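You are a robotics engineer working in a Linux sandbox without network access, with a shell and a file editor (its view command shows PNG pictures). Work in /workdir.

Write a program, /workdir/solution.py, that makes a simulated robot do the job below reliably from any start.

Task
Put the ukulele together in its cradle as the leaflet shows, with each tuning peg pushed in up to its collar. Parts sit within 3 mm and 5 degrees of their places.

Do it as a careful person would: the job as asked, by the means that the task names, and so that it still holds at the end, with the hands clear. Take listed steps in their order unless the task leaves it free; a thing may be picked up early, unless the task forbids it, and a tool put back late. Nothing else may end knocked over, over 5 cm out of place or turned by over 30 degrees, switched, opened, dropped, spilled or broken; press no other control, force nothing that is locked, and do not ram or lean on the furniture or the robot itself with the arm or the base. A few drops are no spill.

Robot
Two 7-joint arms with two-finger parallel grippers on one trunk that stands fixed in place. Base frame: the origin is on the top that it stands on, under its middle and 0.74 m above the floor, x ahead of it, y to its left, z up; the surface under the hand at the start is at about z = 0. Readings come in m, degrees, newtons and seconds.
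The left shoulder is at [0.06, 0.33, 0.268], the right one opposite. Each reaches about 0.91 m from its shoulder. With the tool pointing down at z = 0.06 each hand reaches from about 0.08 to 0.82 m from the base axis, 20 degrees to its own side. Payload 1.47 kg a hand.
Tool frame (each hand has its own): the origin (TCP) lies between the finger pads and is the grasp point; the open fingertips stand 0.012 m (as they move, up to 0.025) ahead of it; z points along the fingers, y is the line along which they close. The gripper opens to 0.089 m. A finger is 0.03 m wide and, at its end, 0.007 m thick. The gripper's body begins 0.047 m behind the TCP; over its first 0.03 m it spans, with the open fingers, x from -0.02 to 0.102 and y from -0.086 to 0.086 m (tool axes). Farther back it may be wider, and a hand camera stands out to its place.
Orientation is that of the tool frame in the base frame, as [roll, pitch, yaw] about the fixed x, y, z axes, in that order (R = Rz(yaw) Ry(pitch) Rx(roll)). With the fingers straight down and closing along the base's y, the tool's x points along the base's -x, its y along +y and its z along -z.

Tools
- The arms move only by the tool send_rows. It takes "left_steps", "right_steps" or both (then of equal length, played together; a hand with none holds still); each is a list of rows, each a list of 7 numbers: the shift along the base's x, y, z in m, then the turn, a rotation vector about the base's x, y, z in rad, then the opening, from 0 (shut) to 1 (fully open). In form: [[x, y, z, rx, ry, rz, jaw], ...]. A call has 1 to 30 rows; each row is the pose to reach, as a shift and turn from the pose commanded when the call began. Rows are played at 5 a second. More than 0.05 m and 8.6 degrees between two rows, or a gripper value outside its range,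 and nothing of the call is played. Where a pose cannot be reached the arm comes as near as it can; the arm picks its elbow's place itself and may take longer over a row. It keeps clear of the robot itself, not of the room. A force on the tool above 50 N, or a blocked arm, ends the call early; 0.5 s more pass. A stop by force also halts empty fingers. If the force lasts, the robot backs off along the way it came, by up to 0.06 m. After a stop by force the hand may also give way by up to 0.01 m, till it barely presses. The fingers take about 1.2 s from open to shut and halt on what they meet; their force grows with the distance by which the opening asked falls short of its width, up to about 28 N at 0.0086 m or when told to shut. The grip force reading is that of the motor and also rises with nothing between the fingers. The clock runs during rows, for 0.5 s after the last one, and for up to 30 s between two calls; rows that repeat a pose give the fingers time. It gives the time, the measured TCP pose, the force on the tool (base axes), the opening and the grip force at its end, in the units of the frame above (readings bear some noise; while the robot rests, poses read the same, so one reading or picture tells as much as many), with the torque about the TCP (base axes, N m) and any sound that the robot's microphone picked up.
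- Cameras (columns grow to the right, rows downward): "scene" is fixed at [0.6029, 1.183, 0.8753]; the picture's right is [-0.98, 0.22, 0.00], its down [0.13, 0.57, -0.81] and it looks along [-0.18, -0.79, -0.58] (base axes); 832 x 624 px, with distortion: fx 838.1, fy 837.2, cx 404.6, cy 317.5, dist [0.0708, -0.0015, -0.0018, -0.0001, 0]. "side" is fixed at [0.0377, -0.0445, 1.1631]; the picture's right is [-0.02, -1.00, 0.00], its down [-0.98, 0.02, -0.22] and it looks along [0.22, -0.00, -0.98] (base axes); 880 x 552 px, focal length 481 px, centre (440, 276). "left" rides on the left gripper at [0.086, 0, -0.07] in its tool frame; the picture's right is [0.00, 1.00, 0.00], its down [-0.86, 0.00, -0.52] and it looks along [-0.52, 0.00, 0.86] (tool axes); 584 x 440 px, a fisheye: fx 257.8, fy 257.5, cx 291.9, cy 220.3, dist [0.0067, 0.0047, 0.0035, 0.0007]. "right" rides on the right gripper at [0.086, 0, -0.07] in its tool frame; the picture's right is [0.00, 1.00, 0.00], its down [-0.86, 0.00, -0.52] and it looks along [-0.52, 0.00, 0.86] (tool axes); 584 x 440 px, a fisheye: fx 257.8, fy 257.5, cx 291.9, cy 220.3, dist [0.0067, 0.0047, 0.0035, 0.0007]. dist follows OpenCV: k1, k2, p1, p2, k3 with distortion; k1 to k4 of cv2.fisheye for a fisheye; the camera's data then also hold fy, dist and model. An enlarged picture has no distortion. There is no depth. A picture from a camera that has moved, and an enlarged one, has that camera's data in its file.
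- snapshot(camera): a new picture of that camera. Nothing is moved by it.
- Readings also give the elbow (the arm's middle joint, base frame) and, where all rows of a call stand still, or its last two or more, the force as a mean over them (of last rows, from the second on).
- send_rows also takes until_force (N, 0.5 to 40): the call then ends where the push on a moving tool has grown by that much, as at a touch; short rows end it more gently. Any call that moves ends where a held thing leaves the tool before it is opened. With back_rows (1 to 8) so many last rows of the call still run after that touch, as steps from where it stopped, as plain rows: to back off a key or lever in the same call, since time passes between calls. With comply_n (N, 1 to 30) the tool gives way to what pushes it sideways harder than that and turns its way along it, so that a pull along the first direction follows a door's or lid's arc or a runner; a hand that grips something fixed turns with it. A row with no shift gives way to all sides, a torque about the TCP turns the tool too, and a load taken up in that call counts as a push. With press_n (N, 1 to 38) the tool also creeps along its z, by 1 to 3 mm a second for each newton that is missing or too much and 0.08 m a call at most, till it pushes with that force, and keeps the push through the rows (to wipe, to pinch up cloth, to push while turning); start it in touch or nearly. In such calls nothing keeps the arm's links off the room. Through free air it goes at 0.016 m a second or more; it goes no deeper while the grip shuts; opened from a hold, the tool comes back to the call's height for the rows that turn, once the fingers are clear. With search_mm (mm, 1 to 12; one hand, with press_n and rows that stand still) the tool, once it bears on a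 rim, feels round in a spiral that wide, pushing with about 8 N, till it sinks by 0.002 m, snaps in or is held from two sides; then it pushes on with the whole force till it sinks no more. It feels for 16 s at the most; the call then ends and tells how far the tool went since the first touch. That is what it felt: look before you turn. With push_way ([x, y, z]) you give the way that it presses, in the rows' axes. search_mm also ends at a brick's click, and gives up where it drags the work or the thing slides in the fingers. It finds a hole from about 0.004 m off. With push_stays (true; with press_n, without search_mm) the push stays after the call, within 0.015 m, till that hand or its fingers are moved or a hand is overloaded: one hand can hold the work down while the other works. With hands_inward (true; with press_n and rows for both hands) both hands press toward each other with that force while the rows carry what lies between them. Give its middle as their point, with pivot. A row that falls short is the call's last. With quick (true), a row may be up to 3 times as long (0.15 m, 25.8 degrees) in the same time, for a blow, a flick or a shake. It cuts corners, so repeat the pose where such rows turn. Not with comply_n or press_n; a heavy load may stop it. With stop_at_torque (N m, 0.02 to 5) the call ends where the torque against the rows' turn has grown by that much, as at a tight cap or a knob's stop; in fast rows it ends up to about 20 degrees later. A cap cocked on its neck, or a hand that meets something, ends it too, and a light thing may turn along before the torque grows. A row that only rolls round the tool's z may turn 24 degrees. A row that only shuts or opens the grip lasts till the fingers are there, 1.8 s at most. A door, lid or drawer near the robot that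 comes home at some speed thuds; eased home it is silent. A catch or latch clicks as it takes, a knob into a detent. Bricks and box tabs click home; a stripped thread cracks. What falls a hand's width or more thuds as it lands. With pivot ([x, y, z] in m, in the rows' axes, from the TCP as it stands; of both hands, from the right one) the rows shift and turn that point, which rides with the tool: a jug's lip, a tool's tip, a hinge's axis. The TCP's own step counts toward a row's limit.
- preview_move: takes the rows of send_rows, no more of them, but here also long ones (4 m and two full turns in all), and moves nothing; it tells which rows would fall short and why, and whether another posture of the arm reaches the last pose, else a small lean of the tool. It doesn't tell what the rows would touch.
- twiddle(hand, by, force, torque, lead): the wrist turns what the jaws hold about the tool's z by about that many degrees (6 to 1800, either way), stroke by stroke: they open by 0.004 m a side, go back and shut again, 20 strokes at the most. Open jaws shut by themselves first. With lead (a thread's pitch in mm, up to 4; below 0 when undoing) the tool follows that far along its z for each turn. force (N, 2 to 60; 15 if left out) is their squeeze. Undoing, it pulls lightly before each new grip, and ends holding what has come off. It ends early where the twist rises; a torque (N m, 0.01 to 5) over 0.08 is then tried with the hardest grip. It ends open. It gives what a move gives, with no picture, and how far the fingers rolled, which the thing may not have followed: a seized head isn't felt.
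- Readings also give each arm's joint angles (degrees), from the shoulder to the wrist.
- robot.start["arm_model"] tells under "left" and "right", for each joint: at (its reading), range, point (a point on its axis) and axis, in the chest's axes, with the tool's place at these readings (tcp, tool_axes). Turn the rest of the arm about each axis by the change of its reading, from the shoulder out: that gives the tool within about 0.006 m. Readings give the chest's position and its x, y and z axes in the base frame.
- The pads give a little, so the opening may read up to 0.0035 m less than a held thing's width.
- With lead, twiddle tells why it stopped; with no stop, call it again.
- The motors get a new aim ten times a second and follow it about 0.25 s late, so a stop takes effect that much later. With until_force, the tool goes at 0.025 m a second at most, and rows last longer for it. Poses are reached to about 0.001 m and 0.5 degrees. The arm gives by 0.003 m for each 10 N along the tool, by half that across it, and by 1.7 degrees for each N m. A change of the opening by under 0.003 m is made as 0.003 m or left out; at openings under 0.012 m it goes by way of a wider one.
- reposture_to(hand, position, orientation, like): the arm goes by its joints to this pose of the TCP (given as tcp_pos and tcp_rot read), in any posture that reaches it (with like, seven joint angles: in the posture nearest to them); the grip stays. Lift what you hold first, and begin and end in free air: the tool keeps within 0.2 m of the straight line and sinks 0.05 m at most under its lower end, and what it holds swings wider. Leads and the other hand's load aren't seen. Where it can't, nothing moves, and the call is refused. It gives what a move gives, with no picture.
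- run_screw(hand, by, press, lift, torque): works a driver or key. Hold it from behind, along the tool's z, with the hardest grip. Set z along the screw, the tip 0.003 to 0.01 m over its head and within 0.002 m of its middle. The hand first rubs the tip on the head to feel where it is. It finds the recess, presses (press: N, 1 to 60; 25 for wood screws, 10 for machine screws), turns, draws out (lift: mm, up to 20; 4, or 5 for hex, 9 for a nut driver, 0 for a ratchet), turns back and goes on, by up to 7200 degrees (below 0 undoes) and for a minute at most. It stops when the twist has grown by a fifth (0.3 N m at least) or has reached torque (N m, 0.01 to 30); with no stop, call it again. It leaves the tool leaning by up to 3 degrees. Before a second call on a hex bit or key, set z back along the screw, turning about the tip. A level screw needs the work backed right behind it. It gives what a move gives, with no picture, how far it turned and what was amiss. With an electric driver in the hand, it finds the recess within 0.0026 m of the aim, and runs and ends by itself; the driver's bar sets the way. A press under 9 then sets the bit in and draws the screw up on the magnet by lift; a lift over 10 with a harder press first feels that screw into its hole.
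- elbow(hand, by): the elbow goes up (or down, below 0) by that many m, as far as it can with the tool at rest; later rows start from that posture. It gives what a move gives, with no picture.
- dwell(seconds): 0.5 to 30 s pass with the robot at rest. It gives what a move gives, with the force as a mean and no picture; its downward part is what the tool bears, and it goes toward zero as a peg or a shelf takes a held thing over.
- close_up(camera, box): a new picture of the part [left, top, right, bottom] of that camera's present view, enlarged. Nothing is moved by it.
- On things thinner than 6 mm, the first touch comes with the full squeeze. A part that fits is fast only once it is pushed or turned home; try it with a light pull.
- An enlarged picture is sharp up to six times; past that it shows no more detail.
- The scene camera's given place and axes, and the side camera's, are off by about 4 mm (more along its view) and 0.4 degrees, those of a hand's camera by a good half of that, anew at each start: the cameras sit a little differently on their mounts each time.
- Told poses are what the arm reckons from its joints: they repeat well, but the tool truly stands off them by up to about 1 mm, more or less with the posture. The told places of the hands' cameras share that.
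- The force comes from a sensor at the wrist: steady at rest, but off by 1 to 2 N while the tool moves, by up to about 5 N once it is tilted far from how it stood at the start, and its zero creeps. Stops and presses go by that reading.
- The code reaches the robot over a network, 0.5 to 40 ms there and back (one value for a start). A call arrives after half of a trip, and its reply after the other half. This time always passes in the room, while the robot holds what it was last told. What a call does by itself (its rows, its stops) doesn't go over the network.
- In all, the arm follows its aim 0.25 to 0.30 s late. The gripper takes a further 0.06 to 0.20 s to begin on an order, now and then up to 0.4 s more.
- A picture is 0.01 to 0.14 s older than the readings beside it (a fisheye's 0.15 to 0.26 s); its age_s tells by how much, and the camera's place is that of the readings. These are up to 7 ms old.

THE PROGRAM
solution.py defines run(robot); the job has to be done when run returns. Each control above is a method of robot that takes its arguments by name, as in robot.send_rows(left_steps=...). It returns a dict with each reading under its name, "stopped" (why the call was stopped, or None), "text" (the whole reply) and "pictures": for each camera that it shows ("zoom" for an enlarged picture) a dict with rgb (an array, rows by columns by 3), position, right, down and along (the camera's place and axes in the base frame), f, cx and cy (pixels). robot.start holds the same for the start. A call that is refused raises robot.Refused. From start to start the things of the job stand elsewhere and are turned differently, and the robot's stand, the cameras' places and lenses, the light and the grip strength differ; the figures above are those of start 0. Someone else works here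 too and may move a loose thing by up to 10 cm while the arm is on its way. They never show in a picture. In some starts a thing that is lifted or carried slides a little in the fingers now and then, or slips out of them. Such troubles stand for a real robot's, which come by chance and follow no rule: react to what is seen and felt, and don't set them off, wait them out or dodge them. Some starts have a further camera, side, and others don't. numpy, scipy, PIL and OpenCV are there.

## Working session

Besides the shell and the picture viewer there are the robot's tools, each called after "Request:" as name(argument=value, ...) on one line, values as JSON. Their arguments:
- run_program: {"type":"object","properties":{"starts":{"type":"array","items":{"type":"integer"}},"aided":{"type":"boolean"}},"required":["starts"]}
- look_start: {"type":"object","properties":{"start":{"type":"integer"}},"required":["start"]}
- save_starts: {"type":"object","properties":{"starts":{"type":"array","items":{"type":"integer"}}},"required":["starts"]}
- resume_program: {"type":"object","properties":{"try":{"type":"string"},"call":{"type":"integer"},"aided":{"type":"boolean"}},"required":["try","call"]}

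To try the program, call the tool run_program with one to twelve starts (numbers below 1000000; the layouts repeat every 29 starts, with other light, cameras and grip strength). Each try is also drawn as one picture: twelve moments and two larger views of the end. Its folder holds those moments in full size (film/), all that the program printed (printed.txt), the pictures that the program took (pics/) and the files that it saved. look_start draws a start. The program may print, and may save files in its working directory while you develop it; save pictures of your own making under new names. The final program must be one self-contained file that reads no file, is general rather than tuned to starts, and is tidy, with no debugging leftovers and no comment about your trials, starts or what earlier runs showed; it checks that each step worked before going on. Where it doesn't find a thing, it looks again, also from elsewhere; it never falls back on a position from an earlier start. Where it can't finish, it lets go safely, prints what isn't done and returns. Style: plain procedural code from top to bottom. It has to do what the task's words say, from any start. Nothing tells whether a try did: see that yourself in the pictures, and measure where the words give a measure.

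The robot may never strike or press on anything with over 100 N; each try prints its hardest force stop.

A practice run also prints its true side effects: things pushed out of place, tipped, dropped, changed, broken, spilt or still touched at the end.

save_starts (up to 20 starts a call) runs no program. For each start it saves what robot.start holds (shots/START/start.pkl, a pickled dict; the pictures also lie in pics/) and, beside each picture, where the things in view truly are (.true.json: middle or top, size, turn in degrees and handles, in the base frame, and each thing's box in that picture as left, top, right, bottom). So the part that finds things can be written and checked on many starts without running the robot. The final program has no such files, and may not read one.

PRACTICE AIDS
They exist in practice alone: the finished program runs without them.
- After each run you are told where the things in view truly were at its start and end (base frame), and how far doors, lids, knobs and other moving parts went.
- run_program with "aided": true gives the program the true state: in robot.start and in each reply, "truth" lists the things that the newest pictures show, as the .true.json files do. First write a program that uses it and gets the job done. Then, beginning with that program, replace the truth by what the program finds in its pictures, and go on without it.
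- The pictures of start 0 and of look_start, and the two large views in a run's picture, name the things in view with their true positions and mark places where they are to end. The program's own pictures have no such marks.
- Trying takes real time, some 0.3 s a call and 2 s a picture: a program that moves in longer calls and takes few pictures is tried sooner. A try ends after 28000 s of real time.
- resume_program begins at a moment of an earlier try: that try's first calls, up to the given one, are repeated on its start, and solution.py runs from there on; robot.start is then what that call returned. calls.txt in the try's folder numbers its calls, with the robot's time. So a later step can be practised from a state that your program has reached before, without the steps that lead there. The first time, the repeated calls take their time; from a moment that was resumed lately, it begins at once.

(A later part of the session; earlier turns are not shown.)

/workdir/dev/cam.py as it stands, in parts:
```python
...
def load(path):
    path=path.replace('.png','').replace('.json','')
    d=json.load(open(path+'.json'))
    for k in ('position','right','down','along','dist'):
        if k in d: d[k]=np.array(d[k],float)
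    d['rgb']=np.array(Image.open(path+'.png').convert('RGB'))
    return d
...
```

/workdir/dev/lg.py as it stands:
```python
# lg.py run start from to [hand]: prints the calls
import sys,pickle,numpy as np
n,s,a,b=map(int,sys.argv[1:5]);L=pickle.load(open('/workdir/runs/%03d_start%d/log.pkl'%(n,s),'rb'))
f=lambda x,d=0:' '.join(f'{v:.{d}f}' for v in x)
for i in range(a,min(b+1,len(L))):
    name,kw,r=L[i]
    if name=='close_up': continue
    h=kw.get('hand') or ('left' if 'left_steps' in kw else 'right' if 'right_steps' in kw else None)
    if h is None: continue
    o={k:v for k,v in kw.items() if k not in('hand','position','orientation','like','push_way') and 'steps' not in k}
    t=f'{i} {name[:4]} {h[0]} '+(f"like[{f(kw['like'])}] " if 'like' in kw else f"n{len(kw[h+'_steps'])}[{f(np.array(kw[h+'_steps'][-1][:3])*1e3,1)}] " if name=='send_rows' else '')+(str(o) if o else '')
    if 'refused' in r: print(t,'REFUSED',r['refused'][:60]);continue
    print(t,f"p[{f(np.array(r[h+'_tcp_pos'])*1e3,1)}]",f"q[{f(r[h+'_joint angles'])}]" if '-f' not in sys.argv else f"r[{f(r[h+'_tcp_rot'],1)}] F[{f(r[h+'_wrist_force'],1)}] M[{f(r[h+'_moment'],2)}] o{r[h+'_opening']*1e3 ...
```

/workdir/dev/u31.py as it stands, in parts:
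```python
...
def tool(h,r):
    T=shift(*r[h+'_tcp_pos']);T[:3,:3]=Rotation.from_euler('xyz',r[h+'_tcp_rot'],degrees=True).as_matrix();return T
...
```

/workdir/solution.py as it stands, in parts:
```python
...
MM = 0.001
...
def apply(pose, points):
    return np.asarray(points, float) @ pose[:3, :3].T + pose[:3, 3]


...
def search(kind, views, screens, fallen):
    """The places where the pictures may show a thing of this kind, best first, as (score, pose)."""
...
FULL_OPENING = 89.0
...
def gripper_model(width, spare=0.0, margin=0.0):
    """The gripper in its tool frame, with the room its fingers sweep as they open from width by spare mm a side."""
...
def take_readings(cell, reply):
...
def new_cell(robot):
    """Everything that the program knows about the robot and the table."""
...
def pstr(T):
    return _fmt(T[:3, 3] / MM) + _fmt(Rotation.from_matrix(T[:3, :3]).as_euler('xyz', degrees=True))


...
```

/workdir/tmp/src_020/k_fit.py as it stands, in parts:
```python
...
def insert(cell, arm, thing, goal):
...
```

```bash
cd /workdir; cat src/e_arm.py; sed -n 1,111p src/f_room.py
```

```text
# ---------------------------------------------------------------- the arms

UPPER_ARM = np.array([0.0525, 0.0, 0.293])
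FOREARM = np.array([-0.0775, 0.0, 0.3425])
WRIST_TO_TOOL = np.array([-0.076, 0.0, 0.247])
# How far the joints stay from both ends of their ranges; upper arm and hand are kept from leaning far back.
JOINT_MARGINS = np.array([(35, -35), (66, -4), (12, -12), (4, -10), (15, -15), (55, -4), (8, -8)])
FULL_OPENING = 89.0
POINTING_DOWN = np.diag([-1.0, 1.0, -1.0, 1.0])


def spins(axis, angles):
    """Rotation matrices about one axis, for many angles in rad."""
    matrices, (i, j) = np.tile(np.eye(3), (len(angles), 1, 1)), PLANES[axis]
    matrices[:, i, i] = matrices[:, j, j] = np.cos(angles)
    matrices[:, j, i] = np.sin(angles)
    matrices[:, i, j] = -matrices[:, j, i]
    return matrices


def wrapped(angles):
    return (angles + np.pi) % (2 * np.pi) - np.pi


def link_frames(arm, joints):
    """The axes and the origins of shoulder, forearm, wrist, hand and tool."""
    q = (np.atleast_2d(joints) * arm.signs * DEG).T
    shoulder = spins("z", q[0]) @ spins("y", q[1])
    upper = shoulder @ spins("z", q[2])
    fore = upper @ spins("y", q[3])
    rolled = fore @ spins("z", q[4])
    hand = rolled @ spins("y", q[5])
    elbow = arm.shoulder + upper @ UPPER_ARM
    wrist = elbow + fore @ FOREARM
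    return ((shoulder, fore, rolled, hand, hand @ spins("z", q[6] + np.pi)),
            (arm.shoulder[None], elbow, wrist, wrist, wrist + hand @ WRIST_TO_TOOL))


def tool_for(arm, joints):
    axes, places = link_frames(arm, joints)
    return np.r_[np.c_[axes[-1][0], places[-1][0]], [[0, 0, 0, 1]]]


def postures(arm, pose, spacing):
    """Sets of joint angles, in degrees, that put the tool at the pose."""
    q7 = np.arange(-172, 173, spacing) * DEG
    hand = pose[:3, :3] @ spins("z", -q7 - np.pi)
    reach = (pose[:3, 3] - arm.shoulder) @ hand - WRIST_TO_TOOL
    cosine = (norm(reach) ** 2 - UPPER_ARM @ UPPER_ARM - FOREARM @ FOREARM) / (2 * norm(UPPER_ARM) * norm(FOREARM))
    q4 = np.arccos(np.clip(cosine, -1, 1)) + np.arccos(unit(UPPER_ARM) @ unit(FOREARM))
    span = spins("y", -q4) @ UPPER_ARM + FOREARM
    sine = -reach[:, 1] / span[:, 0]
    keep = np.flatnonzero((np.abs(cosine) < 0.96) & (np.abs(sine) < 1))
    if not len(keep):
        return np.zeros((0, 7))
    q5 = np.concatenate([np.arcsin(sine[keep]), np.pi - np.arcsin(sine[keep])])
    q4, q7, hand, reach, span = (value[np.tile(keep, 2)] for value in (q4, q7, hand, reach, span))
    q6 = np.arctan2(span[:, 0] * np.cos(q5), span[:, 2]) - np.arctan2(reach[:, 0], reach[:, 2])
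    upper = hand @ spins("y", -q6) @ spins("z", -q5) @ spins("y", -q4)
    q1 = np.arctan2(upper[:, 1, 2], upper[:, 0, 2])
    q2 = np.arccos(np.clip(upper[:, 2, 2], -1, 1))
    q3 = np.arctan2(upper[:, 2, 1], -upper[:, 2, 0])
    joints = np.vstack([np.c_[q1, q2, q3, q4, q5, q6, q7], np.c_[q1 + np.pi, -q2, q3 + np.pi, q4, q5, q6, q7]])
    joints = wrapped(joints * arm.signs) / DEG
    return joints[np.all((joints > arm.limits[:, 0]) & (joints < arm.limits[:, 1]), axis=1)]


# ---------------------------------------------------------------- keeping clear

SAFE_HEIGHT = 0.105
# Balls (x, y, z, radius) that cover shoulder, forearm, wrist and hand of the right arm; the left is its mirror image.
LINK_BALLS = [np.array(balls) * MM for balls in (
    [(0, 0, 0, 60), (0, 80, 0, 62), (0, 65, 90, 58), (0, 0, 130, 55), (0, 0, 210, 60)],
    [(0, 0, 0, 58), (0, -80, 0, 55), (-78, -70, 70, 55), (-78, 0, 80, 52), (-78, 0, 140, 50), (-78, 0, 200, 48)],
    [(0, -50, -85, 42), (0, -60, 0, 48), (0, 0, 0, 50)],
    [(-76, 0, -23, 50), (-76, 0, 37, 48), (-76, 0, 87, 48), (-76, 0, 127, 50)])]


def fingertip(opening):
    """How far the fingertips stand ahead of the TCP, in mm; the fingers swing on links."""
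    return np.sqrt(55 ** 2 - (opening / 2 - 9.035) ** 2) - 30.04


@functools.lru_cache(maxsize=None)
def gripper_model(width, spare=0.0, margin=0.0):
    """The gripper in its tool frame, with the room its fingers sweep as they open from width by spare mm a side."""
    tip = max(fingertip(width), fingertip(width + 2 * spare)) + margin
    root, inner, outer = fingertip(width + 2 * spare) - 38, width / 2 - margin, width / 2 + spare + margin
    pieces = [solid(corners(both(15 + margin), (side * inner, side * (outer + 7)), (root, tip))
                    + corners(both(9 + margin), [side * (outer + 13)], (root, tip - 19)), False) for side in both(1)]
    pieces += [solid(corners(both(19), (side * inner, side * (outer + 17)), [root])
                     + corners(both(19), [side * (outer + 42)], (root - 23, -77))
                     + corners(both(19), [0], (-62, -77)), False) for side in both(1)]
    pieces += [solid(corners(both(20), both(47), [-47]) + corners(both(38), both(50), (-110, -150)), False),
               block((0, 104), both(16), (-125, -53), False), block((-55, 0), both(16), (-110, -72), False)]
    return model_of(pieces)


def stand_model(arms):
    """What is fixed of the robot: the camera pole with its foot and clamp, and the pedestals of the arms."""
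    pieces = [turned([(53, 0), (53, 45), (40, 85)], drawn=False), block((-80, 72), both(28), (85, 122), False),
              solid(circle(18, (0, 0, 120)) + circle(18, (-180, 0, 760)), False)]
    pieces += [turned([(80, -5), (80, 270)], arm.shoulder * [1, 1, 0] / MM, drawn=False) for arm in arms]
    return model_of(pieces)


def distance_to(model, points):
    """How far points in a model's frame lie outside its solids (a little less than the true distance)."""
    listed = points.reshape(-1, 3).T
    distances = [(planes[:, :3] @ listed + planes[:, 3:]).max(axis=0) for planes in model.solids]
    return np.min(distances, axis=0).reshape(points.shape[:-1])


def outside_box(kind, pose, points):
    planes = kind.model.box @ inv(pose)
    return (planes[:, :3] @ points.reshape(-1, 3).T + planes[:, 3:]).max(axis=0).reshape(points.shape[:-1])


def hand_balls(arm, opened=False):
    """Balls (centre and radius, in the tool frame) that cover the gripper and its load."""
    half = (FULL_OPENING if opened else arm.opening) / 2
    balls = [(85, 0, -75, 25), (50, 0, -100, 25), (-35, 0, -90, 25), (0, 0, -75, 45)]
    balls += [ball for side in both(1) for ball in ((0, side * (half + 16), -52, 30), (0, side * (half + 4), 0, 22))]
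    balls = np.array(balls) * MM
    if arm.load:
        points = apply(arm.hold, thinned(arm.load.kind.model.skin, 20 * MM))
        balls = np.vstack([balls, np.c_[points, np.full(len(points), 12 * MM)]])
    return balls


def all_balls(arm, joints, hand):
    """Centres, for each set of joints, and radii of the balls that cover the arm's links, then of the hand's."""
    groups = zip([*LINK_BALLS, hand], *link_frames(arm, joints))
    centres = [balls[:, :3] * [1, arm.signs[0], 1] @ turning.transpose(0, 2, 1) + place[:, None]
               for balls, turning, place in groups]
    return np.concatenate(centres, axis=1), np.vstack([*LINK_BALLS, hand])[:, 3]


def other_arm(cell, arm):
    return cell.arms[arm is cell.arms[0]]


def room_in_walls(cell, centres, radii, aloft):
    """How far balls are from the walls, the leaflet and the things on the table."""
    x, y, z = np.moveaxis(centres, -1, 0)
    gaps = [cell.far[0] - x, y - cell.near[1], z - (0.065 if aloft else 0.025)]
    gaps += [distance_to(thing.kind.model, apply(inv(thing.pose), centres)) for thing in named(cell, "leaflet")]
    gaps += [outside_box(thing.kind, thing.pose, centres) - 0.01 for thing in named(cell, "body") + named(cell, "neck")]
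    return (np.min(gaps, axis=0) - radii).min(axis=1)


def room(cell, arm, joints, beside, aloft=False):
    """The clearance of the arm for each set of joints: from the robot itself, and from the room.

    beside lists postures of the other arm. Fingers and load count only where they have to stay aloft.
    """
    other, links = other_arm(cell, arm), slice(None if aloft else sum(map(len, LINK_BALLS)))
    centres, radii = all_balls(arm, joints, hand_balls(arm)[:None if aloft else 4])
    theirs, their_radii = all_balls(other, beside, hand_balls(other, opened=beside is other.parked))
    apart = cdist(theirs.reshape(-1, 3), centres.reshape(-1, 3)) - np.tile(their_radii, len(theirs))[:, None]
    robot = np.minimum(apart.min(axis=0).reshape(len(centres), -1) - 0.02, distance_to(cell.stand, centres))
    robot[:, :5] = 1
    own_shoulder = (norm(centres[:, 11:, None] - centres[:, None, :5]) - radii[:5]).min(axis=2)
    robot[:, 11:] = np.minimum(robot[:, 11:], own_shoulder)
    return np.array([(robot - radii).min(axis=1), room_in_walls(cell, centres[:, links], radii[links], aloft)])


def room_aloft(cell, arm, joints):
    return room(cell, arm, joints, other_arm(cell, arm).joints, True).min(axis=0)


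def bend_between(first, second):
    """How different two postures are, in degrees; near the upright, only the sum of joints 1 and 3 counts."""
    change = np.asarray(second) - first
    return norm(np.stack([change[..., 0] + change[..., 2], norm(change * [0.3, 1, 0.3, 1, 1, 1, 1])], axis=-1))


def best_posture(cell, arm, pose, like=None, beside=None, spacing=4):
```

```bash
cd /workdir/dev; python3 lg.py 36 305 372 398 | cut -c1-330; ls ../runs/036_start305/film | head -20
```

```text
372 send l n5[-0.0 0.0 -50.3]  p[187.3 -322.8 77.5] q[43 55 40 79 -2 53 92] 
374 send l n3[0.0 0.0 0.0]  p[187.3 -322.9 77.6] q[43 55 40 79 -2 53 92] 
375 send l n4[-15.0 -6.3 -28.9]  p[174.3 -328.0 53.0] q[45 57 39 78 -3 51 93] 
376 send l n5[0.5 0.5 74.8]  p[174.9 -327.5 128.0] q[44 51 42 77 -2 58 96] 
377 repo l like[4 15 21 83 -1 85 48]  p[552.0 112.4 326.6] q[4 15 22 83 -1 85 48] 
378 repo l like[-35 -22 0 90 0 112 0]  p[307.7 503.1 512.9] q[-34 -22 -0 90 0 112 0] 
380 send l n3[0.0 0.0 0.0]  p[308.3 504.2 512.8] q[-34 -22 -0 90 -0 112 0] 
381 send r n3[0.0 0.0 0.0]  p[544.3 -219.8 657.0] q[109 -9 -90 55 1 90 -0] 
382 repo r like[95 36 -101 107 20 97 -30]  p[442.8 -271.7 278.3] q[95 34 -100 107 20 96 -29] 
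383 repo r like[80 80 -112 159 40 104 -60]  p[172.8 -409.2 127.5] q[81 78 -113 160 39 103 -59] 
385 send r n3[0.1 0.0 -0.2]  p[173.4 -409.3 127.5] q[81 78 -113 159 39 103 -59] 
387 send r n5[13.1 70.5 -0.1]  p[186.4 -338.3 126.9] q[97 84 -114 160 44 114 -47] 
388 send r n4[0.0 -0.1 -48.6]  p[186.2 -338.9 78.4] q[98 84 -103 163 54 110 -47] 
390 send r n3[0.0 0.0 0.0]  p[186.2 -338.9 78.5] q[98 84 -103 163 54 110 -47] 
391 send r n4[-14.5 6.1 -28.6]  p[173.9 -333.3 53.0] q[101 84 -98 167 60 108 -45] 
392 send r n12[-1.6 0.2 -24.7] {'until_force': 6} p[174.1 -333.7 51.2] q[101 84 -97 167 61 108 -45] 
393 send r n3[-1.8 0.5 -0.9]  p[174.2 -333.7 51.2] q[101 84 -97 167 61 108 -45] 
394 send r n6[0.5 -0.5 76.5]  p[174.1 -333.5 54.9] q[101 84 -98 167 60 108 -45] 
395 send r n5[-0.1 0.1 71.8]  p[173.8 -333.7 57.0] q[101 84 -99 167 59 108 -45] 
396 send r n5[-0.2 -0.1 69.7]  p[173.9 -333.7 56.9] q[101 84 -99 167 59 108 -45] 
397 send r n5[0.1 0.0 69.8]  p[173.9 -333.7 56.9] q[101 84 -99 167 59 108 -45] 
398 send r n5[0.0 0.0 69.8]  p[173.9 -333.7 56.9] q[101 84 -99 167 59 108 -45] 
00_0s.png
01_25s.png
02_50s.png
03_79s.png
04_102s.png
05_161s.png
06_202s.png
07_270s.png
08_335s.png
09_459s.png
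10_567s.png
11_694s.png
```

View /workdir/runs/036_start305/film/11_694s.png

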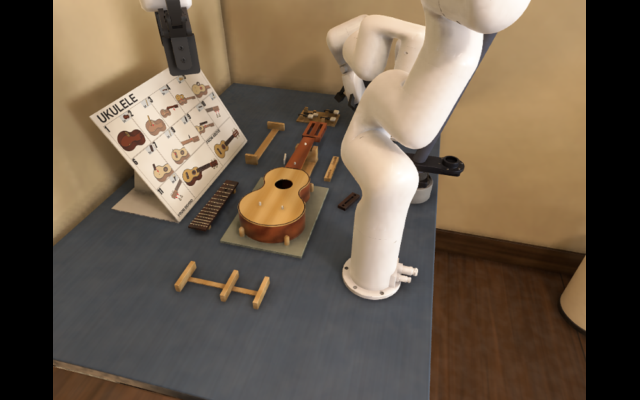

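```bash
cd /workdir; grep -h "would meet the robot" runs/*/dbg.txt | sed 's/short by.*//' | sed 's/^\[[0-9]*\] //' | sort | uniq -c | sort -rn | head; grep -l "would meet the robot" runs/*/dbg.txt | tr '\n' ' '; echo; grep -l "cannot rise" runs/*/dbg.txt; for s in 300 303; do grep -B3 -A3 "did not arrive" runs/036_start$s/dbg.txt | cut -c1-250; done; grep -h "plan rosette" runs/0[23]*_start{15,44,73,102,131,160,189,218,247,276}/dbg.txt 2>/dev/null | head -20
```

```text
     21 SAYS left hand out of reach, approached as far as the arm can: row 2 (row 2: the arm would meet the robot's body; 
     13 SAYS right hand out of reach, approached as far as the arm can: row 1 (row 1: the arm would meet the robot's body; 
      6 SAYS right hand out of reach, approached as far as the arm can: row 2 (row 2: the arm would meet the robot's body; 
      4 SAYS right hand would fall short: row 24, 25, 26, 27, 28, 29, 30 (row 24: the arm would meet the robot's body; 
      4 SAYS right hand would fall short: row 23, 24, 25, 26, 27, 28, 29, 30 (row 23: the arm would meet the robot's body; 
      4 SAYS right hand would fall short: row 21, 22, 23, 24, 25, 26, 27, 28, 29, 30 (row 21: the arm would meet the robot's body; 
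      4 SAYS right hand would fall short: row 20, 21, 22, 23, 24, 25, 26, 27, 28, 29, 30 (row 20: the arm would meet the robot's body; 
      4 SAYS right hand would fall short: row 12, 13, 14, 15, 16, 17, 18, 19, 20, 21, 22, 23, 24, 25, 26, 27, 28, 29, 30 (row 12: the arm would meet the robot's body; 
      4 SAYS right hand out of reach, approached as far as the arm can: row 3 (row 3: the arm would meet the robot's body; 
      4 SAYS left hand would fall short: row 19, 20, 21, 22, 23, 24, 25, 26, 27, 28, 29, 30 (row 19: the arm would meet the robot's body; 
runs/017_start39/dbg.txt runs/017_start43/dbg.txt runs/018_start46/dbg.txt runs/023_start117/dbg.txt runs/023_start120/dbg.txt runs/026_start175/dbg.txt runs/026_start180/dbg.txt runs/026_start190/dbg.txt runs/026_start194/dbg.txt runs/027_start209/dbg.txt runs/032_start242/dbg.txt runs/033_start267/dbg.txt runs/034_start277/dbg.txt runs/035_start277/dbg.txt runs/036_start303/dbg.txt runs/036_start305/dbg.txt runs/036_start306/dbg.txt 
runs/023_start117/dbg.txt
runs/036_start305/dbg.txt
[312] plan neck
[312] ways [5.6 10.14 14.56 18.46 21.06 20.86 19.84 20.21 20.08 18.68 15.72 12.4 8.85 12.77 16.81 20.86 22.52 22.79 22.44 22.4 21.32 18.84 14.17 9.73]
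[312] drag neck right 0.92 [-39.96 1.87 0.0] [400.02 56.93 48.7][180.0 0.0 177.33]
[316] TROUBLE the right arm did not arrive: None @ install/install/fetch/pick_up/drag_clear/travel/move/balk
[320] plan neck
[332] resting [0.78 0.49 0.29 0.29 0.28 0.28 0.7 0.61]
[332] locate neck 0.78 [534.15 54.4 43.94][-0.07 2.5 177.99] moved [40.94 179.91]
[902] locate peg 0.82 [316.0 -388.46 20.76][-0.12 -0.51 0.07] moved [0.8 1.12]
[902] plan peg right True 10.09 0.0 21 30.0 [-24.55 0.0 18.85][180.0 15.0 180.0] [-36.0 -7.0 2.0 163.0 -141.0 -14.0 -72.0]
[904] SAYS right hand out of reach, approached as far as the arm can: row 2 (row 2: the arm would meet the robot's body; short by 0.006 m and 3.0 degrees)
[904] TROUBLE the right arm did not arrive: None @ install/install/fetch/pick_up/grasp/close_on/shut_on/move/balk
[910] plan peg right detour 8.54 0.75 21 30.0 [-18.58 -0.0 22.76][180.0 15.0 -0.0] [-11.0 -10.0 -1.0 162.0 -5.0 43.0 -8.0]
[918] resting [0.84]
[918] locate peg 0.84 [315.14 -388.33 20.68][0.31 -0.1 0.17] moved [0.88 0.6]
[246] plan rosette left True 8.33 2.39 57.8 66.8 [5.97 -0.0 19.29][180.0 15.0 -0.0] [72.0 63.0 8.0 53.0 7.0 73.0 48.0]
[254] plan rosette left True 8.26 2.64 57.8 66.8 [-10.8 0.0 17.99][180.0 15.0 180.0] [71.0 60.0 8.0 58.0 7.0 68.0 64.0]
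[281] plan rosette left True 10.59 2.29 57.8 66.8 [1.96 -0.0 20.39][180.0 30.0 -0.0] [71.0 65.0 3.0 51.0 25.0 76.0 64.0]
[293] plan rosette left True 10.17 2.29 57.8 66.8 [1.96 -0.0 20.39][180.0 30.0 -0.0] [69.0 63.0 5.0 54.0 25.0 73.0 64.0]
[310] plan rosette left sides 8.68 0.6 57.8 66.8 [5.02 -0.0 15.74][180.0 15.0 -0.0] [73.0 60.0 6.0 58.0 9.0 69.0 52.0]
[318] plan rosette left sides 8.97 0.85 57.8 66.8 [9.85 -0.0 14.44][180.0 15.0 -0.0] [75.0 59.0 1.0 60.0 14.0 67.0 64.0]
[333] plan rosette left True 4.29 0.35 57.8 66.8 [0.0 0.0 15.99][180.0 0.0 -0.0] [-9.0 10.0 3.0 148.0 19.0 10.0 -40.0]
[342] plan rosette left True 2.95 0.35 57.8 66.8 [0.0 0.0 15.99][180.0 0.0 180.0] [-9.0 13.0 2.0 139.0 -1.0 28.0 -36.0]
```

```bash
cd /workdir; for d in runs/0[23]*_start*; do s=${d##*start}; if [ $((s%29)) = 15 ]; then echo "== $d"; grep -E "plan rosette|locate rosette" $d/dbg.txt | head -5 | cut -c1-170; fi; done 2>/dev/null | tail -40; grep -B8 -m1 "cannot rise" runs/023_start117/dbg.txt | cut -c1-220; cat dev/oor.py | head -40
```

```text
== runs/021_start102
== runs/022_start102
[246] plan rosette left True 8.33 2.39 57.8 66.8 [5.97 -0.0 19.29][180.0 15.0 -0.0] [72.0 63.0 8.0 53.0 7.0 73.0 48.0]
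[254] locate rosette 0.61 [167.61 -329.79 11.8][-0.01 0.01 6.41] moved [0.88 3.02]
[254] plan rosette left True 8.26 2.64 57.8 66.8 [-10.8 0.0 17.99][180.0 15.0 180.0] [71.0 60.0 8.0 58.0 7.0 68.0 64.0]
[281] plan rosette left True 10.59 2.29 57.8 66.8 [1.96 -0.0 20.39][180.0 30.0 -0.0] [71.0 65.0 3.0 51.0 25.0 76.0 64.0]
[293] locate rosette 0.7 [163.83 -334.01 12.46][-0.02 0.04 16.84] moved [0.94 1.88]
== runs/023_start131
[310] plan rosette left sides 8.68 0.6 57.8 66.8 [5.02 -0.0 15.74][180.0 15.0 -0.0] [73.0 60.0 6.0 58.0 9.0 69.0 52.0]
[318] locate rosette [0.88 0.87] [166.42 -330.1 10.86][0.02 -0.01 9.72] moved [3.84 2.32]
[318] plan rosette left sides 8.97 0.85 57.8 66.8 [9.85 -0.0 14.44][180.0 15.0 -0.0] [75.0 59.0 1.0 60.0 14.0 67.0 64.0]
[333] plan rosette left True 4.29 0.35 57.8 66.8 [0.0 0.0 15.99][180.0 0.0 -0.0] [-9.0 10.0 3.0 148.0 19.0 10.0 -40.0]
[342] locate rosette [0.89 0.88] [480.84 380.38 11.4][0.01 -0.0 -15.03] moved [0.91 12.07]
== runs/036_start305
[361] plan rosette left detour 12.26 0.7 57.8 66.8 [5.26 -0.0 16.12][180.0 30.0 -0.0] [49.0 57.0 33.0 78.0 4.0 48.0 88.0]
[373] locate rosette 0.85 [167.74 -330.89 11.31][0.07 -0.05 -0.11] moved [1.31 0.91]
[373] plan rosette left detour 11.73 0.4 57.8 66.8 [4.75 -0.0 15.23][180.0 30.0 -0.0] [51.0 57.0 32.0 77.0 5.0 49.0 88.0]
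[380] plan rosette right detour 15.43 0.7 57.8 66.8 [-5.26 0.0 16.12][180.0 30.0 180.0] [102.0 81.0 -91.0 168.0 66.0 103.0 -44.0]
[389] locate rosette 0.93 [167.02 -330.59 11.69][-0.02 -0.08 -0.67] moved [0.87 0.57]
[612] plan string guide right ends 13.46 3.66 36 45.0 [-0.0 -8.83 17.3][-180.0 30.0 -90.0] [-31.0 -24.0 2.0 177.0 8.0 53.0 8.0]
[621] locate string guide [0.82 0.8 0.24] [160.08 -363.35 14.71][0.0 0.01 47.37] moved [1.85 3.36]
[621] plan string guide right ends 13.28 3.24 36 45.0 [-0.0 -7.78 15.47][-180.0 30.0 -90.0] [-26.0 -19.0 -6.0 175.0 5.0 54.0 8.0]
[623] SAYS right hand out of reach, approached as far as the arm can: row 2 (row 2: the arm would meet the robot's body; short by 0.003 m and 0.0 degrees)
[626] grasped 36.0 36 [0.0 -0.1 -0.7]
[627] SAYS right hand out of reach, approached as far as the arm can: row 4 (row 4: the arm would meet the robot's body; short by 0.004 m and 0.0 degrees)
[627] TROUBLE the right arm did not arrive: None @ install/fetch/pick_up/grasp/move/balk
[629] SAYS right hand out of reach, approached as far as the arm can: row 2 (row 2: the arm would meet the robot's body; short by 0.02 m and 0.0 degrees)
[629] TROUBLE the right arm cannot rise @ stand_clear/set_down/travel/fly/balk
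# oor.py [first run]: my clearance where the sim said 'out of reach'
import pickle,numpy as np,sys,glob,re
sys.path.insert(0,'/workdir')
import solution as S
for d in sorted(glob.glob('/workdir/runs/0*/log.pkl')):
    tag=d.split('/')[-2]
    if int(tag[:3])<int(sys.argv[1]): continue
    L=pickle.load(open(d,'rb'))
    if 'arm_model' not in L[0][2]: continue
    class R: start=L[0][2]
    cell=S.new_cell(R);lo=[]
    for i,(n,kw,r) in enumerate(L):
        if 'left_tcp_pos' not in r or n=='close_up': continue
        S.take_readings(cell,r)
        c=[S.room(cell,a,a.joints,S.other_arm(cell,a).joints)[0,0] for a in cell.arms]
        m=re.search(r'(left|right) hand out of reach.*?\(row \d+: ([^;]*)',r.get('text',''))
        if m: print(tag,i,m.group(1),m.group(2)[:50],np.round(c,3))
        else: lo.append((round(float(min(c)),3),i))
    if min(lo)[0]<0.005: print(tag,'ok min',min(lo))
```

```bash
cd /workdir; for r in 026_start175 026_start180 026_start190 026_start194 027_start209 032_start242 033_start267 034_start277 035_start277 036_start306; do echo "== $r"; grep -E "plan |would meet" runs/$r/dbg.txt | grep -B1 "would meet" | grep -v "^--" | sed 's/out of reach, approached as far as the arm can//' | cut -c1-190 | head -6; done
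```

```text
== 026_start175
[631] plan string guide left True 9.83 3.62 6 15.0 [20.54 -0.0 17.07][180.0 15.0 -0.0] [69.0 52.0 12.0 77.0 4.0 44.0 120.0]
[634] SAYS left hand : row 2 (row 2: the arm would meet the robot's body; short by 0.004 m and 0.0 degrees)
[649] plan string guide left True 13.35 3.62 6 15.0 [20.54 -0.0 17.07][180.0 15.0 -0.0] [68.0 52.0 13.0 77.0 4.0 44.0 120.0]
[652] SAYS left hand : row 2 (row 2: the arm would meet the robot's body; short by 0.005 m and 0.0 degrees)
[667] plan string guide left True 17.32 3.62 6 15.0 [20.54 -0.0 17.07][180.0 15.0 -0.0] [68.0 52.0 13.0 77.0 4.0 44.0 120.0]
[670] SAYS left hand : row 2 (row 2: the arm would meet the robot's body; short by 0.005 m and 0.0 degrees)
== 026_start180
[142] SAYS right hand : row 3 (row 3: the arm would meet the other arm; short by 0.006 m and 7.0 degrees)
[200] SAYS left hand : row 5 (row 5: the arm would meet the robot's body; short by 0.013 m and 2.0 degrees)
[217] SAYS right hand : row 2 (row 2: the arm would meet the other arm; short by 0.003 m and 1.0 degrees)
== 026_start190
[189] plan brace left True 7.05 2.22 10 19.0 [35.77 -0.0 13.53][180.0 15.0 -0.0] [68.0 64.0 19.0 58.0 -11.0 48.0 148.0]
[192] SAYS left hand : row 2 (row 2: the arm would meet the robot's body; short by 0.004 m and 0.0 degrees)
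[207] plan brace left True 7.57 2.22 10 19.0 [-35.77 0.0 13.53][180.0 -15.0 -0.0] [68.0 64.0 19.0 58.0 -11.0 48.0 -32.0]
[210] SAYS left hand : row 2 (row 2: the arm would meet the robot's body; short by 0.005 m and 0.0 degrees)
== 026_start194
[1129] plan peg left True 4.96 0.35 21 30.0 [-19.5 0.0 21.93][180.0 0.0 180.0] [6.0 14.0 -3.0 137.0 5.0 32.0 28.0]
[1152] SAYS right hand : row 3 (row 3: the arm would meet the robot's body; short by 0.024 m and 7.0 degrees)
== 027_start209
[138] SAYS left hand : row 5 (row 5: the arm would meet the robot's body; short by 0.012 m and 2.0 degrees)
== 032_start242
[193] plan brace left True 8.46 1.82 10 19.0 [6.42 -0.0 15.96][180.0 15.0 -0.0] [69.0 65.0 20.0 54.0 -11.0 50.0 148.0]
[196] SAYS left hand : row 2 (row 2: the arm would meet the robot's body; short by 0.005 m and 0.0 degrees)
[211] plan brace left True 8.46 2.22 10 19.0 [35.77 -0.0 13.53][180.0 15.0 -0.0] [73.0 57.0 7.0 68.0 4.0 44.0 140.0]
[213] SAYS left hand : row 2 (row 2: the arm would meet the robot's body; short by 0.005 m and 0.0 degrees)
[227] plan brace left True 9.14 1.82 10 19.0 [6.42 0.0 15.96][180.0 -15.0 180.0] [70.0 65.0 19.0 55.0 -10.0 50.0 -32.0]
[230] SAYS left hand : row 2 (row 2: the arm would meet the robot's body; short by 0.005 m and 0.0 degrees)
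== 033_start267
[158] SAYS right hand : row 3 (row 3: the arm would meet the other arm; short by 0.003 m and 3.0 degrees)
[203] SAYS left hand : row 5 (row 5: the arm would meet the robot's body; short by 0.01 m and 2.0 degrees)
[220] SAYS right hand : row 4 (row 4: the arm would meet the other arm; short by 0.007 m and 4.0 degrees)
== 034_start277
[209] plan brace left True 13.84 2.22 10 19.0 [35.77 -0.0 13.53][180.0 15.0 -0.0] [72.0 63.0 12.0 58.0 -3.0 48.0 144.0]
[212] SAYS left hand : row 2 (row 2: the arm would meet the robot's body; short by 0.003 m and 0.0 degrees)
[227] plan brace left True 14.49 2.22 10 19.0 [35.77 0.0 13.53][180.0 -15.0 180.0] [72.0 63.0 12.0 58.0 -3.0 48.0 -36.0]
[230] SAYS left hand : row 3 (row 3: the arm would meet the robot's body; short by 0.005 m and 0.0 degrees)
== 035_start277
[190] plan brace left True 13.85 2.22 10 19.0 [35.77 -0.0 13.53][180.0 15.0 -0.0] [72.0 63.0 12.0 58.0 -3.0 48.0 144.0]
[193] SAYS left hand : row 3 (row 3: the arm would meet the robot's body; short by 0.005 m and 0.0 degrees)
== 036_start306
[202] plan brace left True 13.86 2.22 10 19.0 [35.77 -0.0 13.53][180.0 15.0 -0.0] [72.0 63.0 12.0 58.0 -3.0 48.0 144.0]
[205] SAYS left hand : row 2 (row 2: the arm would meet the robot's body; short by 0.004 m and 0.0 degrees)
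```

```bash
cd /workdir/dev; cat > u36.py <<'E'
import pickle,numpy as np,sys,glob,re
sys.path.insert(0,'/workdir')
import solution as S
from solution import *
rows=[]
for d in sorted(glob.glob('/workdir/runs/0*/log.pkl')):
    tag=d.split('/')[-2]
    if int(tag[:3])<22: continue
    L=pickle.load(open(d,'rb'))
    if 'arm_model' not in L[0][2]: continue
    class R: start=L[0][2]
    cell=S.new_cell(R);lo=[]
    for i,(n,kw,r) in enumerate(L):
        if 'left_tcp_pos' not in r or n=='close_up': continue
        S.take_readings(cell,r)
        m=re.search(r'(left|right) hand out of reach.*?\(row \d+: ([^;]*)',r.get('text',''))
        for a in cell.arms:
            sh=[x.shoulder[:2] for x in cell.arms]
            if a.tool[2,3]>0.3 or cdist([a.tool[:2,3]],sh).min()>0.2: continue
            w=[cdist(apply(a.tool,gripper_model(o).hull)[:,:2],sh).min()/MM for o in (FULL_OPENING,round(a.opening))]
            ws=[cdist(apply(a.tool,gripper_model(o).skin)[:,:2],sh).min()/MM for o in (FULL_OPENING,round(a.opening))]
            bad=bool(m and m.group(1)==a.name and 'body' in m.group(2))
            rows.append((ws[0],ws[1],w[0],w[1],bad,tag,i,a.name,a.opening,pstr(a.tool),a.joints.round().tolist()))
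seen=set()
for r in sorted(rows):
    k=(r[5],r[7],r[4],round(r[0]/3))
    if (r[4] or r[0]<76) and k not in seen: seen.add(k);print('%.0f %.0f %.0f %.0f'%r[:4],'BAD' if r[4] else 'ok ',*r[5:])
E
python3 u36.py | cut -c1-190; for r in 030 031 032 033 034 035 036; do for d in ../runs/${r}_start*; do s=${d##*start}; echo $((s%29)); done; done | sort -n | uniq -c | awk '{printf "%s:%s ",$2,$1}'
```

```text
48 83 50 84 ok  033_start242 180 left 19.2 [173.9 -403.6 82.8][-178.9 14.6 65.7] [69.0, 59.0, 18.0, 57.0, -7.0, 54.0, 146.0]
49 85 49 89 ok  027_start209 523 left 6.4 [15.9 -201.7 64.8][179.8 0.1 -165.1] [89.0, 25.0, 6.0, 113.0, -4.0, 43.0, -68.0]
50 87 51 87 ok  027_start209 519 left 15.2 [15.6 -201.1 56.4][-179.7 0.0 -165.1] [89.0, 25.0, 6.0, 114.0, -4.0, 41.0, -68.0]
50 85 50 85 ok  032_start242 262 left 18.8 [188.1 -377.7 83.9][179.9 14.9 65.9] [73.0, 50.0, 8.0, 70.0, 4.0, 48.0, 140.0]
50 85 50 85 BAD 032_start242 213 left 19.2 [185.5 -384.4 56.5][180.0 15.0 66.1] [72.0, 54.0, 9.0, 68.0, 2.0, 46.0, 142.0]
52 86 53 86 ok  035_start271 195 left 18.7 [175.3 -406.2 82.8][-177.1 14.7 66.9] [69.0, 61.0, 19.0, 53.0, -6.0, 57.0, 146.0]
53 87 54 87 ok  034_start271 193 left 18.7 [176.2 -405.5 127.6][-176.5 14.9 67.0] [68.0, 59.0, 22.0, 50.0, -8.0, 63.0, 148.0]
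54 88 54 89 ok  032_start242 354 left 18.8 [185.1 -390.2 128.2][178.4 -15.1 -113.9] [71.0, 52.0, 12.0, 61.0, 1.0, 57.0, -38.0]
54 88 54 89 BAD 032_start242 352 left 18.8 [185.1 -390.4 52.7][178.4 -15.1 -113.9] [71.0, 57.0, 11.0, 64.0, 1.0, 48.0, -39.0]
55 91 55 95 ok  026_start190 233 left 10.0 [173.4 -423.3 147.4][180.0 15.0 66.4] [69.0, 65.0, 31.0, 38.0, -21.0, 68.0, 152.0]
55 90 56 90 ok  036_start306 207 left 18.9 [181.7 -404.5 127.6][180.0 14.9 66.4] [73.0, 55.0, 11.0, 55.0, -0.0, 58.0, 145.0]
55 90 56 90 BAD 026_start190 192 left 18.9 [181.7 -405.8 51.1][179.9 15.0 66.3] [68.0, 62.0, 20.0, 58.0, -11.0, 50.0, 148.0]
55 90 56 91 BAD 036_start306 205 left 18.9 [182.2 -404.9 50.6][180.0 14.9 66.4] [72.0, 60.0, 11.0, 58.0, -1.0, 49.0, 144.0]
56 91 57 91 ok  026_start190 194 left 18.9 [182.2 -405.8 127.1][179.9 15.0 66.3] [68.0, 56.0, 20.0, 55.0, -9.0, 58.0, 148.0]
56 91 57 91 ok  035_start277 207 left 18.7 [185.5 -398.8 82.9][-179.9 -15.0 -113.9] [70.0, 57.0, 15.0, 61.0, -5.0, 52.0, -35.0]
56 91 57 92 ok  034_start277 207 left 18.7 [185.3 -400.0 126.7][179.8 14.8 66.3] [72.0, 54.0, 12.0, 58.0, -1.0, 57.0, 144.0]
56 91 57 92 BAD 034_start277 230 left 18.7 [182.7 -406.0 48.8][-179.8 -15.0 -114.1] [70.0, 61.0, 15.0, 58.0, -5.0, 49.0, -35.0]
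56 91 56 91 ok  036_start300 139 left 19.2 [190.8 -378.8 128.0][-176.2 14.8 67.0] [67.0, 51.0, 15.0, 63.0, 0.0, 58.0, 143.0]
57 92 58 92 BAD 035_start277 193 left 18.7 [183.1 -406.0 48.9][-179.9 15.2 66.3] [72.0, 61.0, 11.0, 58.0, -1.0, 50.0, 143.0]
57 82 57 82 ok  023_start117 92 right 18.4 [124.8 -215.5 129.0][-173.1 0.0 179.7] [125.0, -34.0, -42.0, 160.0, 154.0, -56.0, 107.0]
58 72 58 72 ok  026_start175 672 left 15.2 [173.6 -350.8 128.4][179.8 15.0 46.8] [68.0, 44.0, 13.0, 75.0, 4.0, 54.0, 122.0]
58 88 58 88 ok  033_start242 177 left 19.2 [197.9 -352.7 127.8][-178.9 14.6 65.7] [62.0, 44.0, 20.0, 76.0, -5.0, 51.0, 144.0]
59 92 59 92 ok  026_start190 220 left 18.4 [200.2 -365.0 126.9][179.8 15.0 66.5] [53.0, 51.0, 37.0, 72.0, -24.0, 53.0, 154.0]
59 73 59 73 ok  026_start175 633 left 15.2 [174.8 -350.7 55.0][179.9 15.0 47.0] [69.0, 49.0, 11.0, 77.0, 6.0, 46.0, 120.0]
59 73 59 73 BAD 026_start175 634 left 15.2 [174.8 -350.7 55.1][179.9 15.0 47.0] [69.0, 49.0, 11.0, 77.0, 6.0, 46.0, 120.0]
59 89 59 89 ok  033_start242 176 left 19.2 [198.7 -352.1 126.7][-178.9 14.6 66.2] [62.0, 44.0, 20.0, 76.0, -5.0, 51.0, 144.0]
59 89 59 89 ok  032_start242 187 left 19.2 [198.0 -351.3 126.4][-177.9 14.7 66.5] [65.0, 44.0, 16.0, 76.0, 0.0, 51.0, 142.0]
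60 91 60 91 ok  035_start271 192 left 18.7 [198.9 -355.2 128.6][-177.1 14.7 66.9] [61.0, 46.0, 21.0, 73.0, -5.0, 53.0, 144.0]
61 92 61 92 ok  034_start271 189 left 18.7 [199.3 -354.7 127.6][-176.5 14.9 67.0] [59.0, 47.0, 24.0, 73.0, -7.0, 53.0, 145.0]
62 96 62 96 ok  036_start306 190 left 18.9 [167.7 -444.0 127.6][-175.8 29.6 68.8] [59.0, 61.0, 36.0, 58.0, -13.0, 45.0, 147.0]
65 94 65 94 ok  034_start283 516 left 9.6 [129.0 -231.5 131.0][153.1 0.7 -42.1] [23.0, 29.0, 57.0, 120.0, -3.0, 29.0, 34.0]
66 79 66 79 ok  026_start175 648 left 15.2 [179.9 -345.4 85.1][-179.9 15.1 47.1] [68.0, 46.0, 12.0, 78.0, 5.0, 49.0, 120.0]
66 96 66 96 ok  026_start190 183 left 18.9 [205.4 -351.6 127.1][-178.0 15.0 66.7] [59.0, 45.0, 24.0, 75.0, -8.0, 51.0, 145.0]
66 66 66 66 ok  034_start291 143 left 88.7 [210.0 -314.7 260.2][179.9 0.0 119.8] [75.0, 44.0, 4.0, 48.0, -3.0, 88.0, -162.0]
67 95 67 95 ok  023_start118 326 left 32.9 [193.9 -250.4 27.9][-179.9 0.0 -46.7] [75.0, 39.0, 2.0, 97.0, -2.0, 45.0, 32.0]
67 80 67 80 ok  022_start91 393 right 39.199999999999996 [63.4 -212.8 37.0][-179.9 29.8 36.6] [65.0, -25.0, -0.0, 178.0, 17.0, 55.0, 15.0]
67 97 67 97 ok  036_start306 198 left 18.9 [207.7 -346.7 127.2][179.8 15.1 66.3] [66.0, 42.0, 13.0, 79.0, 1.0, 48.0, 141.0]
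67 98 67 98 ok  034_start277 205 left 18.7 [208.7 -349.0 127.1][179.6 14.9 66.4] [66.0, 42.0, 13.0, 78.0, 0.0, 48.0, 141.0]
68 78 68 78 ok  022_start91 391 right 48.0 [63.8 -212.6 59.2][179.7 30.0 36.5] [64.0, -32.0, 0.0, 177.0, 15.0, 63.0, 18.0]
68 95 68 95 ok  032_start242 309 left 19.2 [205.8 -340.3 126.8][-179.9 15.2 66.1] [68.0, 40.0, 10.0, 81.0, 4.0, 47.0, 138.0]
68 98 68 98 ok  035_start277 184 left 18.7 [209.1 -348.3 127.9][179.4 14.8 66.3] [66.0, 42.0, 13.0, 79.0, 0.0, 48.0, 141.0]
68 105 68 106 ok  033_start267 734 left 6.0 [14.3 -195.3 148.0][-168.1 0.0 -165.4] [87.0, 10.0, 10.0, 123.0, -10.0, 37.0, -62.0]
68 100 68 100 ok  023_start118 331 left 24.099999999999998 [194.6 -250.2 145.8][180.0 -0.1 -46.7] [74.0, 28.0, 3.0, 92.0, -2.0, 59.0, 32.0]
68 98 68 98 ok  036_start306 196 left 18.9 [208.8 -347.1 127.1][179.8 15.1 66.3] [66.0, 42.0, 13.0, 79.0, 1.0, 48.0, 141.0]
68 99 68 99 ok  034_start277 203 left 18.7 [209.7 -348.6 127.5][179.6 14.9 66.4] [66.0, 42.0, 13.0, 78.0, 0.0, 48.0, 141.0]
68 68 68 68 ok  027_start204 143 left 88.8 [212.3 -315.0 260.6][179.9 0.1 120.0] [74.0, 44.0, 6.0, 48.0, -4.0, 88.0, -162.0]
69 69 69 69 ok  035_start262 143 left 88.9 [211.8 -316.3 260.5][179.9 0.0 120.0] [75.0, 45.0, 4.0, 47.0, -3.0, 89.0, -162.0]
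69 104 70 106 ok  036_start300 149 left 10.0 [190.2 -388.6 150.2][-167.5 14.8 69.6] [68.0, 62.0, 17.0, 39.0, 4.0, 75.0, 142.0]
69 105 70 106 ok  034_start271 201 left 10.0 [190.6 -388.2 62.4][-167.6 14.5 69.3] [64.0, 66.0, 24.0, 47.0, -4.0, 64.0, 143.0]
69 105 70 106 ok  035_start271 202 left 10.0 [190.7 -388.3 61.8][-167.6 14.7 69.5] [65.0, 66.0, 22.0, 48.0, -1.0, 64.0, 142.0]
69 105 70 106 ok  033_start242 189 left 10.0 [191.4 -386.4 149.9][-167.3 14.8 69.3] [66.0, 62.0, 21.0, 40.0, 0.0, 75.0, 143.0]
70 87 70 87 ok  033_start262 692 left 16.099999999999998 [182.8 -349.5 31.4][167.8 -14.7 -130.0] [68.0, 62.0, 12.0, 57.0, 9.0, 64.0, -62.0]
70 90 70 90 ok  034_start291 553 left 6.5 [181.7 -349.2 148.0][167.4 -14.7 -130.5] [67.0, 56.0, 14.0, 48.0, 8.0, 79.0, -58.0]
71 87 71 87 ok  034_start291 548 left 14.8 [182.2 -350.0 31.0][167.4 -14.7 -130.5] [68.0, 62.0, 13.0, 56.0, 9.0, 65.0, -62.0]
71 90 71 90 ok  035_start262 568 left 6.4 [182.5 -349.2 61.0][167.6 -14.6 -130.3] [68.0, 60.0, 13.0, 56.0, 9.0, 68.0, -61.0]
71 98 71 98 ok  032_start242 221 left 18.4 [208.0 -336.8 127.1][-180.0 -14.9 -114.1] [58.0, 41.0, 23.0, 82.0, -8.0, 48.0, -35.0]
71 91 71 91 ok  033_start262 697 left 6.4 [183.6 -349.9 145.7][167.8 -14.7 -130.0] [67.0, 55.0, 14.0, 50.0, 8.0, 77.0, -58.0]
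72 79 72 79 ok  032_start235 373 left 66.8 [194.6 -391.7 50.0][-179.8 -15.2 -137.8] [67.0, 64.0, 19.0, 53.0, -4.0, 57.0, -62.0]
72 106 72 106 ok  033_start267 728 left 15.299999999999999 [12.2 -191.1 55.8][-168.1 0.0 -165.4] [90.0, 20.0, 5.0, 127.0, -15.0, 23.0, -57.0]
72 72 72 72 ok  026_start175 143 left 88.7 [215.4 -315.9 260.3][-179.9 -0.2 120.1] [74.0, 45.0, 6.0, 46.0, -4.0, 89.0, -162.0]
73 85 73 85 ok  022_start91 442 right 39.199999999999996 [69.0 -208.7 63.2][179.9 30.1 36.0] [66.0, -31.0, -4.0, 175.0, 12.0, 63.0, 19.0]
73 73 73 73 ok  033_start256 522 left 88.4 [214.3 -283.0 261.0][179.9 0.0 120.0] [73.0, 34.0, 5.0, 65.0, -3.0, 82.0, -163.0]
73 108 74 108 ok  036_start306 228 left 10.0 [188.5 -404.7 150.8][-166.1 29.0 72.9] [54.0, 55.0, 34.0, 64.0, 1.0, 51.0, 140.0]
73 100 73 100 ok  024_start171 435 left 32.599999999999994 [164.7 -206.4 81.7][-179.7 -0.1 -55.1] [75.0, 25.0, 5.0, 109.0, -3.0, 46.0, 26.0]
73 108 75 108 ok  035_start277 223 left 10.0 [189.0 -404.9 63.6][-166.0 29.3 72.9] [55.0, 62.0, 32.0, 66.0, 1.0, 42.0, 136.0]
73 73 73 73 ok  035_start271 1187 left 88.8 [214.5 -281.0 260.2][-180.0 0.0 119.9] [74.0, 33.0, 2.0, 66.0, -1.0, 81.0, -164.0]
74 104 75 104 ok  034_start277 248 left 18.7 [189.8 -404.1 33.6][-166.3 29.2 73.0] [54.0, 65.0, 33.0, 66.0, -0.0, 40.0, 136.0]
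74 74 74 74 ok  033_start256 726 left 88.4 [215.3 -283.6 260.6][179.9 0.1 119.9] [73.0, 34.0, 5.0, 65.0, -3.0, 81.0, -163.0]
74 105 74 106 ok  034_start271 197 left 18.7 [194.5 -390.1 53.5][-167.5 14.5 69.4] [64.0, 68.0, 24.0, 45.0, -4.0, 65.0, 142.0]
74 78 74 78 ok  023_start117 108 right 10.1 [148.7 -220.7 144.0][180.0 0.0 0.2] [107.0, -41.0, -34.0, 161.0, 154.0, -57.0, -86.0]
74 74 74 74 ok  035_start271 1188 left 88.8 [214.6 -280.7 260.0][180.0 0.1 120.1] [74.0, 33.0, 2.0, 67.0, -1.0, 80.0, -164.0]
74 105 74 106 ok  036_start300 143 left 19.2 [195.1 -388.9 54.8][-167.5 14.8 69.6] [67.0, 67.0, 17.0, 46.0, 4.0, 64.0, 140.0]
74 104 75 105 ok  035_start277 220 left 18.7 [189.4 -405.3 33.3][-166.0 29.3 72.9] [55.0, 65.0, 32.0, 65.0, 1.0, 40.0, 135.0]
74 74 74 74 ok  022_start91 557 right 12.8 [73.4 -197.0 56.4][-179.9 0.2 124.8] [162.0, -38.0, -54.0, 172.0, 133.0, -43.0, -152.0]
74 101 74 101 ok  024_start171 434 left 32.599999999999994 [164.9 -206.2 126.8][180.0 -0.6 -55.1] [75.0, 20.0, 5.0, 108.0, -2.0, 51.0, 26.0]
74 105 74 106 ok  033_start242 183 left 19.2 [196.1 -388.4 55.5][-167.5 15.0 69.2] [64.0, 67.0, 22.0, 47.0, -1.0, 63.0, 141.0]
74 92 74 92 ok  034_start291 546 left 14.8 [187.9 -351.5 84.7][168.3 -14.9 -130.2] [67.0, 58.0, 12.0, 55.0, 9.0, 70.0, -61.0]
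75 75 75 75 ok  035_start256 144 left 88.9 [217.2 -286.1 259.4][179.8 0.1 120.0] [73.0, 35.0, 5.0, 64.0, -3.0, 82.0, -163.0]
75 82 75 82 ok  035_start262 201 left 18.7 [150.1 -220.5 81.8][177.8 -0.1 -0.3] [79.0, 26.0, 2.0, 109.0, -1.0, 43.0, 81.0]
75 82 75 82 ok  033_start262 201 left 18.7 [150.1 -221.2 127.4][177.8 0.1 0.1] [79.0, 21.0, 2.0, 107.0, -0.0, 50.0, 81.0]
75 75 75 75 ok  034_start256 155 left 88.9 [217.3 -284.1 260.5][179.9 -0.2 120.0] [72.0, 34.0, 6.0, 64.0, -3.0, 82.0, -163.0]
76 76 76 76 ok  022_start102 278 left 88.8 [217.2 -280.8 259.9][179.9 0.2 120.2] [72.0, 33.0, 5.0, 66.0, -3.0, 80.0, -163.0]
85 81 86 81 BAD 023_start117 652 right 36.0 [165.0 -369.8 104.1][-179.7 29.7 -42.7] [32.0, -86.0, -71.0, 166.0, -44.0, 104.0, 65.0]
86 82 86 82 BAD 023_start117 627 right 36.0 [166.2 -369.3 46.9][-179.9 29.8 -42.8] [-18.0, -25.0, -16.0, 174.0, -1.0, 59.0, 12.0]
87 84 88 84 BAD 036_start305 391 right 66.9 [173.9 -333.3 53.0][-179.7 29.9 -22.9] [101.0, 84.0, -98.0, 167.0, 60.0, 108.0, -45.0]
88 84 88 84 BAD 036_start305 375 left 65.5 [174.3 -328.0 53.0][179.5 30.0 22.0] [45.0, 57.0, 39.0, 78.0, -3.0, 51.0, 93.0]
0:2 1:3 3:1 5:1 6:1 7:1 8:3 9:1 10:5 11:2 12:1 13:1 14:2 15:1 16:3 17:3 18:1 19:1 21:1 22:1 23:1 24:3 27:1 28:2 
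```

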